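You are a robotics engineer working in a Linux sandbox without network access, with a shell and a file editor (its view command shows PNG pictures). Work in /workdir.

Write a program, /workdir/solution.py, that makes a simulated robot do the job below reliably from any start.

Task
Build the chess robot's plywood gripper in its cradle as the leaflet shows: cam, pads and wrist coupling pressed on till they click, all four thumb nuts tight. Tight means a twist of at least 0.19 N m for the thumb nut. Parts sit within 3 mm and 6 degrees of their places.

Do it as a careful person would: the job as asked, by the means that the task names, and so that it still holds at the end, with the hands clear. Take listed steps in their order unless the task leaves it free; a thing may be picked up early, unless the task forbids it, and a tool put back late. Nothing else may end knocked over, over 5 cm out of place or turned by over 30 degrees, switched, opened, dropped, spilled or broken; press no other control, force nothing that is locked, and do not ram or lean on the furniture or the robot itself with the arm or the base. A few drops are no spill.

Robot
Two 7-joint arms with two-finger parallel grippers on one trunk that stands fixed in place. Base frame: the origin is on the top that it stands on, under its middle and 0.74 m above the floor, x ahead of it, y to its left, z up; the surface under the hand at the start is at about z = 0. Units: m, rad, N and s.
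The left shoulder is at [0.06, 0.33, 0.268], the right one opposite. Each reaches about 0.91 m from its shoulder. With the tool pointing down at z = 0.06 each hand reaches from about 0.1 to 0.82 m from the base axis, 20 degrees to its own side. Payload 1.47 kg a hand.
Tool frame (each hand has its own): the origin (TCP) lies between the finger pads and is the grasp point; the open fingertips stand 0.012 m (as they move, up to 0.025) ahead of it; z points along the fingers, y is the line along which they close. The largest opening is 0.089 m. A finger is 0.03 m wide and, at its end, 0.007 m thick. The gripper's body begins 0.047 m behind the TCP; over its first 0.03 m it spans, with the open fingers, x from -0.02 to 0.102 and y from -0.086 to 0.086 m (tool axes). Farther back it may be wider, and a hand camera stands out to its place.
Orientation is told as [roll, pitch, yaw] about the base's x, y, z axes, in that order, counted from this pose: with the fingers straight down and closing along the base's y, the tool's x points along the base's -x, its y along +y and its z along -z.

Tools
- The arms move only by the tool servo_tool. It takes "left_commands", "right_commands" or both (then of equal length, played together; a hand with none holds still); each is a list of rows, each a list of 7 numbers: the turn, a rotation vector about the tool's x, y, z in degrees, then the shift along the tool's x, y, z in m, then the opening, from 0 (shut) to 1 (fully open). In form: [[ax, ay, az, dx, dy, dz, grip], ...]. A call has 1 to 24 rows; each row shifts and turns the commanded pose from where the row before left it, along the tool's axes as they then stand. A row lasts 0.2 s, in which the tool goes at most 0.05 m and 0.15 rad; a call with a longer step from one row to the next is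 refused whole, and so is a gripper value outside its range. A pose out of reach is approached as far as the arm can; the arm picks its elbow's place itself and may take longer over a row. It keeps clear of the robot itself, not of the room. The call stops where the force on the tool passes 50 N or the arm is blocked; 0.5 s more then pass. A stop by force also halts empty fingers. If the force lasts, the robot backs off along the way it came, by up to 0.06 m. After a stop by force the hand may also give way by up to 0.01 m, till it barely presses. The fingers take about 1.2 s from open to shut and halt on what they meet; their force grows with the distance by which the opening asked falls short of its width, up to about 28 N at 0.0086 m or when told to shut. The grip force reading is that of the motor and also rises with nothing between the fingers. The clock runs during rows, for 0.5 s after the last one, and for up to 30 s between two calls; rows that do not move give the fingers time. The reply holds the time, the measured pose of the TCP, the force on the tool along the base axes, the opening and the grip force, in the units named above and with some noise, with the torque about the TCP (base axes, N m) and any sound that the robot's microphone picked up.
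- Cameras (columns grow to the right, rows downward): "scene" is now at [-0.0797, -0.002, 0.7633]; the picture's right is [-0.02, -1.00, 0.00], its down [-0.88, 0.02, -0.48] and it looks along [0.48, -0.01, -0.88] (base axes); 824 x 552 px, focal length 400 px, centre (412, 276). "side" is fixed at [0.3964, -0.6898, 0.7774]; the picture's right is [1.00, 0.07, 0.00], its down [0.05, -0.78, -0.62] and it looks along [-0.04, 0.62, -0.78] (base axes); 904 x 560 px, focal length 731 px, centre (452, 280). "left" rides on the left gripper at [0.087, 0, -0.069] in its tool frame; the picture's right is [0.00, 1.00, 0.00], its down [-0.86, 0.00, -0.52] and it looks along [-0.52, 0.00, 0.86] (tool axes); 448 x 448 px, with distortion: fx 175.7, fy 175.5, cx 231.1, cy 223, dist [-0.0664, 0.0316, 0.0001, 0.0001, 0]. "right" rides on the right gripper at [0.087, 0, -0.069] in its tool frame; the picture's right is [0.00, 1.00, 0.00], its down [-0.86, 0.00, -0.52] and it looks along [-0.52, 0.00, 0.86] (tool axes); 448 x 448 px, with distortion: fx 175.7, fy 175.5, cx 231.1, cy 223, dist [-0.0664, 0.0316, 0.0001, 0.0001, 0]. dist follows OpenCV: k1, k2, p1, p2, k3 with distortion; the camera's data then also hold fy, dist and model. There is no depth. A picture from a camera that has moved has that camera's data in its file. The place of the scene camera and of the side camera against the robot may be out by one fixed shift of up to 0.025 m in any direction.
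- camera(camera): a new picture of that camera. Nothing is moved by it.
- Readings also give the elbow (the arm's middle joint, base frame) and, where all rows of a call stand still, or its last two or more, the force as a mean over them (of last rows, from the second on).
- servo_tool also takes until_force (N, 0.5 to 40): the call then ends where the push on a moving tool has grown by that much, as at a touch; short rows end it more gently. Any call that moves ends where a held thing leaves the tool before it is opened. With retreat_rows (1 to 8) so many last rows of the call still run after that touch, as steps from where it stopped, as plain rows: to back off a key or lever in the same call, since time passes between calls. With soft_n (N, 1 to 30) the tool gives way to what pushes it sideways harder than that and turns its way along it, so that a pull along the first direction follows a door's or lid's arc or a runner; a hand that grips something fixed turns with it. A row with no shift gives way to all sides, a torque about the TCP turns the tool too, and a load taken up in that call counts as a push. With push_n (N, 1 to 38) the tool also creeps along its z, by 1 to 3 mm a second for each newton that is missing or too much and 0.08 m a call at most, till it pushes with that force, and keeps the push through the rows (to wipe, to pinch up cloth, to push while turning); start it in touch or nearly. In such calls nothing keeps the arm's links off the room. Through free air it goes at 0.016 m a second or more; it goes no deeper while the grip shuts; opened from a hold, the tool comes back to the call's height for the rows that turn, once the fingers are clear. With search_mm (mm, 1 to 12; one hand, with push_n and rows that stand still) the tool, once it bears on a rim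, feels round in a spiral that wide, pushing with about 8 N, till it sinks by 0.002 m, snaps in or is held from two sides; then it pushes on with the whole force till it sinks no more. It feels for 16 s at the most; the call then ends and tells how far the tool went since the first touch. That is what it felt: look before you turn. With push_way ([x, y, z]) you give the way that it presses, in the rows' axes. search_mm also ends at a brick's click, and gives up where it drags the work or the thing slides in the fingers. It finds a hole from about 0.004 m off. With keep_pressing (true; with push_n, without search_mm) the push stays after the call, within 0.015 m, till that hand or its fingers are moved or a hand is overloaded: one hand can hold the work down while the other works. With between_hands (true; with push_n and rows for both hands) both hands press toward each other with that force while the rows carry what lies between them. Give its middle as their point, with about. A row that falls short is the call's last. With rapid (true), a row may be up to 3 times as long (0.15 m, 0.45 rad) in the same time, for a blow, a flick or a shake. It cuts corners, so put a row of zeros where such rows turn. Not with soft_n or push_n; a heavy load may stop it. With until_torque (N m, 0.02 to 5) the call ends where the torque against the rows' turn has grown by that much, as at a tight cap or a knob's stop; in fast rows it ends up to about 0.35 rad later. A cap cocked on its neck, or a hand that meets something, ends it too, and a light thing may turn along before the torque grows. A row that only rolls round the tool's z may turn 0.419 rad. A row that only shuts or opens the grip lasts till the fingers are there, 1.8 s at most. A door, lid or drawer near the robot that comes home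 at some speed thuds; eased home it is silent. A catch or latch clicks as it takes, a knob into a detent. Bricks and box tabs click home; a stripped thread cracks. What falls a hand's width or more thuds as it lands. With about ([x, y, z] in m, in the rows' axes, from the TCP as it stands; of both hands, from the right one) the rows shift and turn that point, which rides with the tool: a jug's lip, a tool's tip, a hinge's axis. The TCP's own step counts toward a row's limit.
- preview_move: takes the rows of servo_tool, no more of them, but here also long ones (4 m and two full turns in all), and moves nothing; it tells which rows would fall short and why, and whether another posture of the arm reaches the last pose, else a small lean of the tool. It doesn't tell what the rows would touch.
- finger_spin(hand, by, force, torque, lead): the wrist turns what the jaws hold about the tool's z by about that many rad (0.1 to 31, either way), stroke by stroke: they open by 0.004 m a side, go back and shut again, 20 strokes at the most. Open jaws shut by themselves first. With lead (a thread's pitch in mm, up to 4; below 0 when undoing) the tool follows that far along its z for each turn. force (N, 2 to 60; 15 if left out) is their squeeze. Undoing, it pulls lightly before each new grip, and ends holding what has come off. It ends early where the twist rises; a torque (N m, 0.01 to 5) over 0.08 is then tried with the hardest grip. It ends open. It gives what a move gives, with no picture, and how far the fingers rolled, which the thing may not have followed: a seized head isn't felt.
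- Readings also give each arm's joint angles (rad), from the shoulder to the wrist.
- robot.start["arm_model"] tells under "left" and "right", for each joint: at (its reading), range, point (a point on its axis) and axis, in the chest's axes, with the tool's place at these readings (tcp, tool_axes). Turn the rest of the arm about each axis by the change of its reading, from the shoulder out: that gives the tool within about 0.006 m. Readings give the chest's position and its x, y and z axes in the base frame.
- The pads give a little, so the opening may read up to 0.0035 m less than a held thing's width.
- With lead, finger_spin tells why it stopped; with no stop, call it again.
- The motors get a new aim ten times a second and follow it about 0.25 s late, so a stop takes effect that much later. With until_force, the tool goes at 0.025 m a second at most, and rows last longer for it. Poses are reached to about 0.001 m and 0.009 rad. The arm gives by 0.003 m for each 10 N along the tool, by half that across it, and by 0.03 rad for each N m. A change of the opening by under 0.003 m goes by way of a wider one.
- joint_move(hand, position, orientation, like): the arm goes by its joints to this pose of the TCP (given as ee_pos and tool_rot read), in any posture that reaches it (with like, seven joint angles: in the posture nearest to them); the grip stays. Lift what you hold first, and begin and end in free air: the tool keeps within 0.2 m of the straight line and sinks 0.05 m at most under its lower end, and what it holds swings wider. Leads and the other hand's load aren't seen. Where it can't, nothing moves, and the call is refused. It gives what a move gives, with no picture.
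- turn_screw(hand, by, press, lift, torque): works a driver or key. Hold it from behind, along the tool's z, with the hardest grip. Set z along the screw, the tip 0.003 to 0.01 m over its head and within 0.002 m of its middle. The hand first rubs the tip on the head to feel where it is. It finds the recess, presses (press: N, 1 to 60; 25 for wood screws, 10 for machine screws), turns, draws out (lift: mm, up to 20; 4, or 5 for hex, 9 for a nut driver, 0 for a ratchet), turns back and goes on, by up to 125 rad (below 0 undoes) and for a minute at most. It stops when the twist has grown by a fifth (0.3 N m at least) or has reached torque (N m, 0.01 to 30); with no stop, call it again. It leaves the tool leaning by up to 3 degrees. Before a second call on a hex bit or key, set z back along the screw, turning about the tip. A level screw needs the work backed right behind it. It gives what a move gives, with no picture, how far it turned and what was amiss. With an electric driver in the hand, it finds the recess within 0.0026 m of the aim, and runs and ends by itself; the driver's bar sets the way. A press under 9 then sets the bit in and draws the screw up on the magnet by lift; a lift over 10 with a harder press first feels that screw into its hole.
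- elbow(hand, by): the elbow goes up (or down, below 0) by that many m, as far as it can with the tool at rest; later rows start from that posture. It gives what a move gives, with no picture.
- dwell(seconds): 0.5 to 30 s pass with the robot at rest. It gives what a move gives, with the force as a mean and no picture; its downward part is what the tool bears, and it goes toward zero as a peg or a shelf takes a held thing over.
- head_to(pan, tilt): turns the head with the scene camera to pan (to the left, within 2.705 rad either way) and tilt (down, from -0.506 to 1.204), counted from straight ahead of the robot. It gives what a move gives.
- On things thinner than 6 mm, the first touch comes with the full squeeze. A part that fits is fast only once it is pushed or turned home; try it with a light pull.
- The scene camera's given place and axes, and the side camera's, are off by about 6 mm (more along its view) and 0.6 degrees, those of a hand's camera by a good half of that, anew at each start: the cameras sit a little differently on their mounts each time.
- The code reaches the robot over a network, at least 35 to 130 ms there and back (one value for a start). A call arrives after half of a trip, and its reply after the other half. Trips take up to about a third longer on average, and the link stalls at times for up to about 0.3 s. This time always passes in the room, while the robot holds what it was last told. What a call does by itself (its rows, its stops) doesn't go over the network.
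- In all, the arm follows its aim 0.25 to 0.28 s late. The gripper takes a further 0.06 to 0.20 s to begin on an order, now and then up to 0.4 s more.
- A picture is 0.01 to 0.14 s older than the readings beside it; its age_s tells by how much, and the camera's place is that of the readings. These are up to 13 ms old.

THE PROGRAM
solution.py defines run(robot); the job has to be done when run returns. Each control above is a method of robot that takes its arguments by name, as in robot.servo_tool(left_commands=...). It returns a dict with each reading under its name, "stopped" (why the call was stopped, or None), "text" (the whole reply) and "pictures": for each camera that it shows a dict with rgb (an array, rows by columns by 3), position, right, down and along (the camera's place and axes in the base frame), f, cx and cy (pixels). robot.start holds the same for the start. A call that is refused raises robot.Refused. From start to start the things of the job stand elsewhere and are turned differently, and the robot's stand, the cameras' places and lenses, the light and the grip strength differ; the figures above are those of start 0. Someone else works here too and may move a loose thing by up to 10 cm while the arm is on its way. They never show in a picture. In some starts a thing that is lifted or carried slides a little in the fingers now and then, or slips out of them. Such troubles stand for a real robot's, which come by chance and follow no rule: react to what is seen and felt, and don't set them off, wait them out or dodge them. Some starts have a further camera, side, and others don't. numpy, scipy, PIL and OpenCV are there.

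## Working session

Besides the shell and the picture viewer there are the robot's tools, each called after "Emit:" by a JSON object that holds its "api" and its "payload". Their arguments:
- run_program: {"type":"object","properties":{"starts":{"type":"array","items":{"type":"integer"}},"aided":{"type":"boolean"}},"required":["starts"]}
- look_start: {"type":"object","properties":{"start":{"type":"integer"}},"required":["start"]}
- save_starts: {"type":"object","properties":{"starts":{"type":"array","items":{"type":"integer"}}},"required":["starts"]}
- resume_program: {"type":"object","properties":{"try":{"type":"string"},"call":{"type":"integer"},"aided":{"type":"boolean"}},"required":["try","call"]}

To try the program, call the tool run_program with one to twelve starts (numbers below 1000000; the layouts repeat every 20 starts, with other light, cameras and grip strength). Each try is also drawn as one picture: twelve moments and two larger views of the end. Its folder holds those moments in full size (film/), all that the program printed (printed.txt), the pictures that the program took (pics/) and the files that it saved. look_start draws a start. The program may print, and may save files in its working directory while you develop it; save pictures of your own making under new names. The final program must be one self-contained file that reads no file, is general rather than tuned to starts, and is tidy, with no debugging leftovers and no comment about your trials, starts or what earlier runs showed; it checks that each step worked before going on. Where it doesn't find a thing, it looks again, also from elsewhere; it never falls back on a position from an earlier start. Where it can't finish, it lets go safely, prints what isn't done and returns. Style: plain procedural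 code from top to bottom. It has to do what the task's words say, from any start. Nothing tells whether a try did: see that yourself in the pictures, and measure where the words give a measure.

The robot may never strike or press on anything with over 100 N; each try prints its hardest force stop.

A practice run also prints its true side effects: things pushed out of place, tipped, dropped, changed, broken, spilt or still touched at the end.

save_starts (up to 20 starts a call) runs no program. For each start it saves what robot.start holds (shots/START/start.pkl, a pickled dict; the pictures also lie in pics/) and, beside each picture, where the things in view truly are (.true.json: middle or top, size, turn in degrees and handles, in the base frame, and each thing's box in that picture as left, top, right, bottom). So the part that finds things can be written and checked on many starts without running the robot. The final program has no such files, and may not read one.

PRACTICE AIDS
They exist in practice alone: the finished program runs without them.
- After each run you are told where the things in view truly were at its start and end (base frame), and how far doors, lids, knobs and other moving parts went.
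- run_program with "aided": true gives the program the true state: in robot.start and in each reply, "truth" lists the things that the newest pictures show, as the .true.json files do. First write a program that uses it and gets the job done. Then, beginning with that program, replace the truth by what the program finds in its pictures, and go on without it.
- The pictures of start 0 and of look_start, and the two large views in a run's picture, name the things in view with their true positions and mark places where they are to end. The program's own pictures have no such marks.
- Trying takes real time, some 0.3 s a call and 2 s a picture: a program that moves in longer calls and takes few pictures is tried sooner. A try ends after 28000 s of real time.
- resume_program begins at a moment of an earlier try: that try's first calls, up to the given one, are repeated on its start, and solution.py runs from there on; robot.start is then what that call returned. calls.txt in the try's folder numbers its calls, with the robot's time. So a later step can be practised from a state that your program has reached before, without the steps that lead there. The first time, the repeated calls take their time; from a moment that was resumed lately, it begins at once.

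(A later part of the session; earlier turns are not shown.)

```bash
cd /workdir/dev; ls -la; wc -l p[0-9]*.py x_util.py
```

```text
total 516
drwxr-xr-x 6 agent agent  4096 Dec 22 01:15 .
drwxr-xr-x 7 agent agent  4096 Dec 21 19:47 ..
-rw-r--r-- 1 agent agent   204 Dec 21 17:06 all26.sh
-rw-r--r-- 1 agent agent  3557 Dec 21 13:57 base0.py
-rw-r--r-- 1 agent agent  2580 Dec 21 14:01 cal0.py
-rw-r--r-- 1 agent agent  3741 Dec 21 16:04 calib.pkl
-rw-r--r-- 1 agent agent  4912 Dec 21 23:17 devlib.py
-rw-r--r-- 1 agent agent   968 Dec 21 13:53 e1.py
-rw-r--r-- 1 agent agent  1214 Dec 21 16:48 e10.py
-rw-r--r-- 1 agent agent  1758 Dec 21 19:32 e11.py
-rw-r--r-- 1 agent agent   968 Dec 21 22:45 e12.py
-rw-r--r-- 1 agent agent  1172 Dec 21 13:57 e2.py
-rw-r--r-- 1 agent agent  1354 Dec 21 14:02 e3.py
-rw-r--r-- 1 agent agent   412 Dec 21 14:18 e4.py
-rw-r--r-- 1 agent agent   650 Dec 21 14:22 e5.py
-rw-r--r-- 1 agent agent   728 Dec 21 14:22 e6.py
-rw-r--r-- 1 agent agent  1299 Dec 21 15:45 e7.py
-rw-r--r-- 1 agent agent   604 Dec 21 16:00 e8.py
-rw-r--r-- 1 agent agent   522 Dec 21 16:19 e9.py
drwxr-xr-x 2 agent agent  4096 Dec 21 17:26 found
-rw-r--r-- 1 agent agent   848 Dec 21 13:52 geo.py
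-rw-r--r-- 1 agent agent     6 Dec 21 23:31 guard.id
-rwxr-xr-x 1 agent agent   332 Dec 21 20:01 guard.sh
-rw-r--r-- 1 agent agent   680 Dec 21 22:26 ins.py
-rwxr-xr-x 1 agent agent   480 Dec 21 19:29 lg.sh
-rw-r--r-- 1 agent agent   176 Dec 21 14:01 m003.npy
-rw-r--r-- 1 agent agent   176 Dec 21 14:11 m004L.npy
-rwxr-xr-x 1 agent agent    61 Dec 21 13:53 mk.sh
drwxr-xr-x 2 agent agent  4096 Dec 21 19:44 old1
drwxr-xr-x 2 agent agent  4096 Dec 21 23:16 old2
drwxr-xr-x 2 agent agent  4096 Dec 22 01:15 old3
-rw-r--r-- 1 agent agent  2291 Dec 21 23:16 p0_head.py
-rw-r--r-- 1 agent agent  5636 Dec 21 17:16 p1_shape.py
-rw-r--r-- 1 agent agent  6816 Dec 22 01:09 p2_fit.py
-rw-r--r-- 1 agent agent  3698 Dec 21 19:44 p3_kit.py
-rw-r--r-- 1 agent agent  6035 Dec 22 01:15 p4_arm.py
-rw-r--r-- 1 agent agent  8677 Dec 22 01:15 p5_room.py
-rw-r--r-- 1 agent agent 10978 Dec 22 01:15 p6_travel.py
-rw-r--r-- 1 agent agent 18248 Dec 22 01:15 p7_find.py
-rw-r--r-- 1 agent agent 18023 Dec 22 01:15 p8_grip.py
-rw-r--r-- 1 agent agent 19715 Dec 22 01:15 p9_build.py
-rw-r--r-- 1 agent agent   534 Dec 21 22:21 pads.py
-rw-r--r-- 1 agent agent   576 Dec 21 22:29 srch.py
-rw-r--r-- 1 agent agent   265 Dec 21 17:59 sub.py
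-rw-r--r-- 1 agent agent  1567 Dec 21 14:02 t1.py
-rw-r--r-- 1 agent agent   654 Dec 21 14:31 t10.py
-rw-r--r-- 1 agent agent   180 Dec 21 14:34 t11.py
-rw-r--r-- 1 agent agent   278 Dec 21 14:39 t12.py
-rw-r--r-- 1 agent agent   756 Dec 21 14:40 t13.py
-rw-r--r-- 1 agent agent   380 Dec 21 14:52 t14.py
-rw-r--r-- 1 agent agent   539 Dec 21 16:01 t15.py
-rw-r--r-- 1 agent agent   995 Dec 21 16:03 t16.py
-rw-r--r-- 1 agent agent   751 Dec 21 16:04 t17.py
-rw-r--r-- 1 agent agent  1060 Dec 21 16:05 t18.py
-rw-r--r-- 1 agent agent  1057 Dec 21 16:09 t19.py
-rw-r--r-- 1 agent agent   938 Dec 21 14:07 t2.py
-rw-r--r-- 1 agent agent   661 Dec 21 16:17 t20.py
-rw-r--r-- 1 agent agent   899 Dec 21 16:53 t21.py
-rw-r--r-- 1 agent agent   156 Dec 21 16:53 t22.py
-rw-r--r-- 1 agent agent  1483 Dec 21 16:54 t23.py
-rw-r--r-- 1 agent agent  1888 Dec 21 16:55 t24.py
-rw-r--r-- 1 agent agent  1294 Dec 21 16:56 t25.py
-rw-r--r-- 1 agent agent  2170 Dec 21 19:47 t26.py
-rw-r--r-- 1 agent agent   396 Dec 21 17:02 t27.py
-rw-r--r-- 1 agent agent   698 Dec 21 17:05 t28.py
-rw-r--r-- 1 agent agent  1290 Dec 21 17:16 t29.py
-rw-r--r-- 1 agent agent  1223 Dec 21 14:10 t3.py
-rw-r--r-- 1 agent agent   855 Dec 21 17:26 t30.py
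-rw-r--r-- 1 agent agent   580 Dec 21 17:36 t31.py
-rw-r--r-- 1 agent agent   340 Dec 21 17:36 t32.py
-rw-r--r-- 1 agent agent   529 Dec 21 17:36 t33.py
-rw-r--r-- 1 agent agent   687 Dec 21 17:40 t34.py
-rw-r--r-- 1 agent agent   916 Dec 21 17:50 t35.py
-rw-r--r-- 1 agent agent   611 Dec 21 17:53 t36.py
-rw-r--r-- 1 agent agent  1158 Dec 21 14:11 t4.py
-rw-r--r-- 1 agent agent  2720 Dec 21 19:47 t40.py
-rw-r--r-- 1 agent agent   643 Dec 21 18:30 t41.py
-rw-r--r-- 1 agent agent   654 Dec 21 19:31 t42.py
-rw-r--r-- 1 agent agent  1495 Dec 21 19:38 t43.py
-rw-r--r-- 1 agent agent  1580 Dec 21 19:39 t44.py
-rw-r--r-- 1 agent agent   321 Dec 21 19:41 t45.py
-rw-r--r-- 1 agent agent   332 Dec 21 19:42 t46.py
-rw-r--r-- 1 agent agent   526 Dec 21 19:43 t47.py
-rw-r--r-- 1 agent agent  2828 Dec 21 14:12 t5.py
-rw-r--r-- 1 agent agent   582 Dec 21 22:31 t50.py
-rw-r--r-- 1 agent agent  1089 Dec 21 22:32 t51.py
-rw-r--r-- 1 agent agent   480 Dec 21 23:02 t52.py
-rw-r--r-- 1 agent agent   640 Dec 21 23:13 t53.py
-rw-r--r-- 1 agent agent   337 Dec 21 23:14 t54.py
-rw-r--r-- 1 agent agent   592 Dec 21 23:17 t55.py
-rw-r--r-- 1 agent agent   912 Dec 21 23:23 t56.py
-rw-r--r-- 1 agent agent   352 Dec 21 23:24 t57.py
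-rw-r--r-- 1 agent agent   722 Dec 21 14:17 t6.py
-rw-r--r-- 1 agent agent  1050 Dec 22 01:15 t60.py
-rw-r--r-- 1 agent agent   680 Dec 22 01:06 t61.py
-rw-r--r-- 1 agent agent   457 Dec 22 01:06 t62.py
-rw-r--r-- 1 agent agent   441 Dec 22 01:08 t63.py
-rw-r--r-- 1 agent agent   636 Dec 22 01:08 t64.py
-rw-r--r-- 1 agent agent   579 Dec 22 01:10 t65.py
-rw-r--r-- 1 agent agent   509 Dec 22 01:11 t66.py
-rw-r--r-- 1 agent agent   753 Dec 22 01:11 t67.py
-rw-r--r-- 1 agent agent   923 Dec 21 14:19 t7.py
-rw-r--r-- 1 agent agent   390 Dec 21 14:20 t8.py
-rw-r--r-- 1 agent agent   337 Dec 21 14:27 t9.py
-rw-r--r-- 1 agent agent   465 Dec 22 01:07 tw.py
-rw-r--r-- 1 agent agent   607 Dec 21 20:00 undef.py
-rw-r--r-- 1 agent agent  3395 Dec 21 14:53 x_phys.py
-rw-r--r-- 1 agent agent  4698 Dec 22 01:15 x_util.py
   100 p0_head.py
   111 p1_shape.py
   135 p2_fit.py
    86 p3_kit.py
   158 p4_arm.py
   171 p5_room.py
   230 p6_travel.py
   338 p7_find.py
   327 p8_grip.py
   427 p9_build.py
    90 x_util.py
  2173 total
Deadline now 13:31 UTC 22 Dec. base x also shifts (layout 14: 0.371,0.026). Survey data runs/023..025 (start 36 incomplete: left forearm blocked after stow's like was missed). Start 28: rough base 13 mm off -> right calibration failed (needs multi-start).
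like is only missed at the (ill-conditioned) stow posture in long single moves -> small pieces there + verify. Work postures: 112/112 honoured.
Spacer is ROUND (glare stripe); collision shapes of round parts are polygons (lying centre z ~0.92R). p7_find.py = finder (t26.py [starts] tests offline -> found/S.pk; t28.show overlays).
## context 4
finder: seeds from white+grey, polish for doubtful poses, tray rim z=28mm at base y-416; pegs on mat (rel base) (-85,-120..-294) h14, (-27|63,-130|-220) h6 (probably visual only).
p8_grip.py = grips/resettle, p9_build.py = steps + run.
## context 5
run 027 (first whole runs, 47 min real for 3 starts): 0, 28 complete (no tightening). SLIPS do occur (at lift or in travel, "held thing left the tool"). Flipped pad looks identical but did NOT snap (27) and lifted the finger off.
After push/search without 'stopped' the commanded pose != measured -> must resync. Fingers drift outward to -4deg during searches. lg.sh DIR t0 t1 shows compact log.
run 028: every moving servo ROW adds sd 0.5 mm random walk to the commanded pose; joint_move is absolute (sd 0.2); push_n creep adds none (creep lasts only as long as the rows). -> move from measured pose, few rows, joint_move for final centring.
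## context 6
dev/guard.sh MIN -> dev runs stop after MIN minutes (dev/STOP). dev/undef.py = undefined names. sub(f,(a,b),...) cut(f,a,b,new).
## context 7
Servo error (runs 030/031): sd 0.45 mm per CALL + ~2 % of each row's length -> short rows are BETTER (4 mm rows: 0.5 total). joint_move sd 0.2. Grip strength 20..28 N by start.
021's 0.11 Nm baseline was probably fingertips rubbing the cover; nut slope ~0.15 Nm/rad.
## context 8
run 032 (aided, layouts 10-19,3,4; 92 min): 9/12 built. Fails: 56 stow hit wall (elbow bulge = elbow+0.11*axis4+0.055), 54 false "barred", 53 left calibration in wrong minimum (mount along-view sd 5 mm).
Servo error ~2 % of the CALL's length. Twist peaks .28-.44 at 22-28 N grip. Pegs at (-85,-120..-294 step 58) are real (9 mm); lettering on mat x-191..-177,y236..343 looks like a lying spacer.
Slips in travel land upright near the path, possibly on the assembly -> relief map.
```

```bash
cd /workdir/dev; cat x_util.py; cat mk.sh; cat guard.sh; cat all26.sh; cat t26.py; df -h /workdir | tail -1; ls /workdir/runs | tail -30
```

```text
import pickle
np.set_printoptions(precision=4,suppress=True,linewidth=200)
LAST={'n':0}
def begin(robot):
    if 'arm_model' not in robot.start: print('no arm model');robot.start['arm_model']=pickle.load(open('/workdir/shots/0/start.pkl','rb'))['arm_model']
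    ARM['robot']=robot;note(robot.start)
    for h in HANDS: ARM['grip'][h]=float(np.clip(reading(h,'opening')/0.0885,0,1))
def take_view(hand):
    time.sleep(0.3)
    r=ARM['robot'].camera(camera=hand)
    LAST['r']=r;LAST['n']+=1
    r['state']={k:v for k,v in ARM['reading'].items() if k not in('pictures','truth')}
    pickle.dump(r,open('v%03d.pkl'%LAST['n'],'wb'))
    v=make_view(hand,r['pictures'][hand],tool_pose(hand),float(reading(hand,'opening')));v['n']=LAST['n']
    return v
def extra():
    t=ARM['reading']['text'].split('\n')
    return [l.replace('; the commanded pose is now the measured one','') for l in t if not l.startswith(('left_','right_','chest','head pan','clock','stops so','left joints','right joints'))]
def st(h,tag=''):
    print(tag,'t',ARM['reading']['clock'],'F',reading(h,'contact_force'),'M',reading(h,'moment'),'op',reading(h,'opening'),'gf',reading(h,'grip_force'),extra())
def pp(T): return np.r_[T[:3,3]*1000,np.degrees(turn_of(T[:3,:3]))].round(1)
_joint_line=joint_line
def joint_line(hand,goal,target):
    try: _joint_line(hand,goal,target)
    except ARM['robot'].Refused as e: LOG('REFUSED',hand,goal,e);raise
    d=np.abs(reading(hand,'joint angles')-goal).max()
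    if d>0.4: LOG('LIKE MISSED',hand,goal,reading(hand,'joint angles'))
_LOGF=open('log.txt','a',buffering=1)
def LOG(*a): print('%6.1f %4.0f'%(ARM['reading']['clock'],time.process_time()),*a,file=_LOGF)
def DEBUG(*a): pass
_print=print
def print(*a,**k):
    _print(*a,**k)
    if 'file' not in k: LOG('PRINT',*a)
def truths(word):
    T=LAST['r'].get('truth') or []
    return [(t['name'],np.round(np.array(t['centre'])*1000,1).tolist(),t.get('yaw'),t.get('tilt')) for t in T if word.split()[-1] in t['name']]
def nut_yaw(hand):
    p=tool_pose(hand)[:2,3]
    return [(round(t['centre'][2]*1000),t['yaw']) for t in ARM['reading'].get('truth') or [] if 'nut' in t['name'] and np.linalg.norm(t['centre'][:2]-p)<0.01]
_note=note
def note(reply):
    LAST['calls']=LAST.get('calls',0)+1
    _note(reply)
    if reply.get('stopped') and 'as much as was asked' not in reply['stopped'] or 'heard' in reply['text'] or 'out of reach' in reply['text']: LOG('  !',extra())
    return reply
def dump_state(tag):
    pickle.dump(dict(THINGS=THINGS,ROOM={k:v for k,v in ROOM.items()},MOUNT=MOUNT,ARM={k:v for k,v in ARM.items() if k not in('robot','reading')},start=ARM['robot'].start if 'arm_model' in ARM['robot'].start else None,n=LAST['n']),open('state_%s.pk'%tag,'wb'))
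_work_on=work_on
def work_on(step,mishaps):
    LAST['round']=LAST.get('round',0)+1
    LOG('==== step',step,STEPS[step][0],'round',LAST['round'],'calls',LAST['calls']+LAST['n']-1)
    dump_state('%03d'%LAST['round'])
    _work_on(step,mishaps)
_run=run
def run(robot):
    try: _run(robot)
    except BaseException:
        import traceback;LOG(traceback.format_exc());_print('CRASH',traceback.format_exc()[-300:])
    import resource;LOG('END',resource.getrusage(resource.RUSAGE_SELF).ru_maxrss//1024)
_get_bearings=get_bearings
def get_bearings():
    _get_bearings();LOG('base',pp(ROOM['base']),'truth',truths('plate'),{k:missing(k) for k in SHAPES if missing(k)})
_assemble=assemble
def assemble():
    import os
    _assemble()
_w2=work_on
def work_on(step,mishaps):
    import os
    if os.path.exists('/workdir/dev/STOP') or ARM['reading']['clock']>2700: raise SystemError('dev stop')
    _w2(step,mishaps)
import os
START=int(os.getcwd().rpartition('start')[2]) if 'start' in os.getcwd() else 0
DROPS={100:[1,3,8,11,16,18,20],107:[2,-7,10,13,17,19,-20],108:[-3,4,9,-11,12,16,15],109:[7,14,20],112:[-2,-5,8,-9,-15,-16,17]}.get(START,[])
_set_on=set_on
def set_on(step,seat):
    held=ARM['held'];hand=held['hand'];rng=np.random.default_rng(START+step)
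    if step in DROPS or -step in DROPS:
        own=-step in DROPS;DROPS.remove(-step if own else step)
        tool=raised(seat,(STEPS[step][3]+7)*MM)@inverse(held['in tool'])
        if own:
            go_to(hand,tool);look_at_hold();move_exactly(hand,raised(seat,(STEPS[step][3]+2.5)*MM)@inverse(held['in tool']))
        else:
            p=apply(ROOM['base'],[rng.uniform(-0.07,0.05),rng.uniform(-0.05,0.05),0]);p[2]=0.2
            go_to(hand,frame(p,tool[:3,:3]))
        LOG('DROP',held['thing']['kind'],own,pp(held_pose()))
        set_opening(hand,held['width']+10*MM);held['lost']=True;take_view(hand);LOG('LANDED',truths(held['thing']['kind']))
        check_hold()
    _set_on(step,seat)
#!/bin/bash
cd /workdir/dev; cat "$@" > /workdir/solution.py
#!/bin/bash
# guard.sh minutes : lets dev runs stop at their next round after that long
rm -f /workdir/dev/STOP; pkill -f "sleep 99.[0-9]*m" 2>/dev/null
id=$RANDOM; echo $id > /workdir/dev/guard.id
setsid nohup bash -c "sleep $(( $1 * 60 )); [ \"\$(cat /workdir/dev/guard.id)\" = $id ] && touch /workdir/dev/STOP" >/dev/null 2>&1 &
export OMP_NUM_THREADS=1 OPENBLAS_NUM_THREADS=1
python t26.py 20 21 22 23 24 25 6 27 28 29 > /tmp/a.txt 2>&1 &  python t26.py 30 31 32 33 34 35 37 18 39 > /tmp/b.txt 2>&1; wait; cat /tmp/a.txt /tmp/b.txt
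from devlib import *
import devlib,sys,time
KIND={'motor':'servo','plate':'cover'}
LOG=[]
def DEBUG(seed,found,most): LOG.append((seed,found if seed is None else [dict(f[2],score=f[0]) for f in found],most))
devlib.DEBUG=DEBUG;devlib.LOG=lambda *a:None
def mid(t): return apply(t['pose'],SHAPES[t['kind']]['middle'])
def one(s,verbose=False):
    V,T=load_survey(s);t0=time.time();LOG.clear();sort_colours(V);place_leaflet(find_leaflet(V));B=ROOM['base'][:2,3]
    find_parts(V);dt=time.time()-t0
    pickle.dump((LOG,T),open(f'/workdir/dev/found/log{s}.pk','wb'))
    pickle.dump((THINGS,ROOM),open(f'/workdir/dev/found/{s}.pk','wb'))
    msg=[];used=[];err=[]
    for t in T:
        k=t['name'].split()[-1];k=KIND.get(k,k)
        c=[x for x in THINGS if k in x['kind'] and np.linalg.norm(mid(x)-t['centre'])<.012]
        if not c: msg.append(f"MISSED {k} {t['centre']} tilt {t['tilt']}");continue
        x=c[0];used.append(id(x));tl=np.degrees(tilt_of(x['pose']));e=np.linalg.norm(mid(x)-t['centre'])*1000;tt=t['tilt']
        if k in('pad','collar','spacer'): tt=min(tt,180-tt);tl=min(tl,180-tl)
        dy=0
        if k in('servo','finger','cam') and tt<10: dy=np.degrees(wrap((heading(x['pose'][:3,0])-np.radians(t['yaw']+90))*(2 if k=='cam' else 1)))
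        if e>(4.5 if k=='finger' else 2.5) or abs(tl-tt)>6 or abs(dy)>6: msg.append(f"off {k} {t['centre']} e {e:.1f} tilt {tl:.0f}/{tt} dy {dy:.0f} sure {x['sure']:.2f}")
    rest=[f"{x['kind'][:4]}{np.round(mid(x)[:2]*1000).astype(int)}t{np.degrees(tilt_of(x['pose'])):.0f}s{x['sure']:.2f}" for x in THINGS if "step" not in x and id(x) not in used and (np.degrees(tilt_of(x['pose']))>3 or x['sure']<.55 or x['kind'] not in('nut','coupling'))]
    print(s,f'{dt:.0f}s seeds {len(LOG)}',{k:missing(k) for k in SHAPES if missing(k)},[f"{x['kind'][:4]}t{np.degrees(tilt_of(x['pose'])):.0f}:{x['sure']:.2f}" for x in THINGS if x['sure']<.55],'|',*rest,'| dropped',*[f"{f[0]['kind'][:4]}{f[0]['sure']:.2f}" for sd,f,m in LOG if sd is None],'|','; '.join(msg),flush=True)
    return V,T
if __name__=='__main__':
    os.makedirs('found',exist_ok=True)
    for s in [int(a) for a in sys.argv[1:]] or STARTS: one(s)
/dev/vda        252G   11G   71G  13% /
026_start18
026_start35
027_start0
027_start27
027_start28
028_start0
029_start40
029_start41
029_start42
029_start43
029_start44
029_start45
029_start46
029_start47
029_start48
029_start49
030_start0
031_start20
032_start50
032_start51
032_start52
032_start53
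032_start54
032_start55
032_start56
032_start57
032_start58
032_start59
032_start63
032_start64
```

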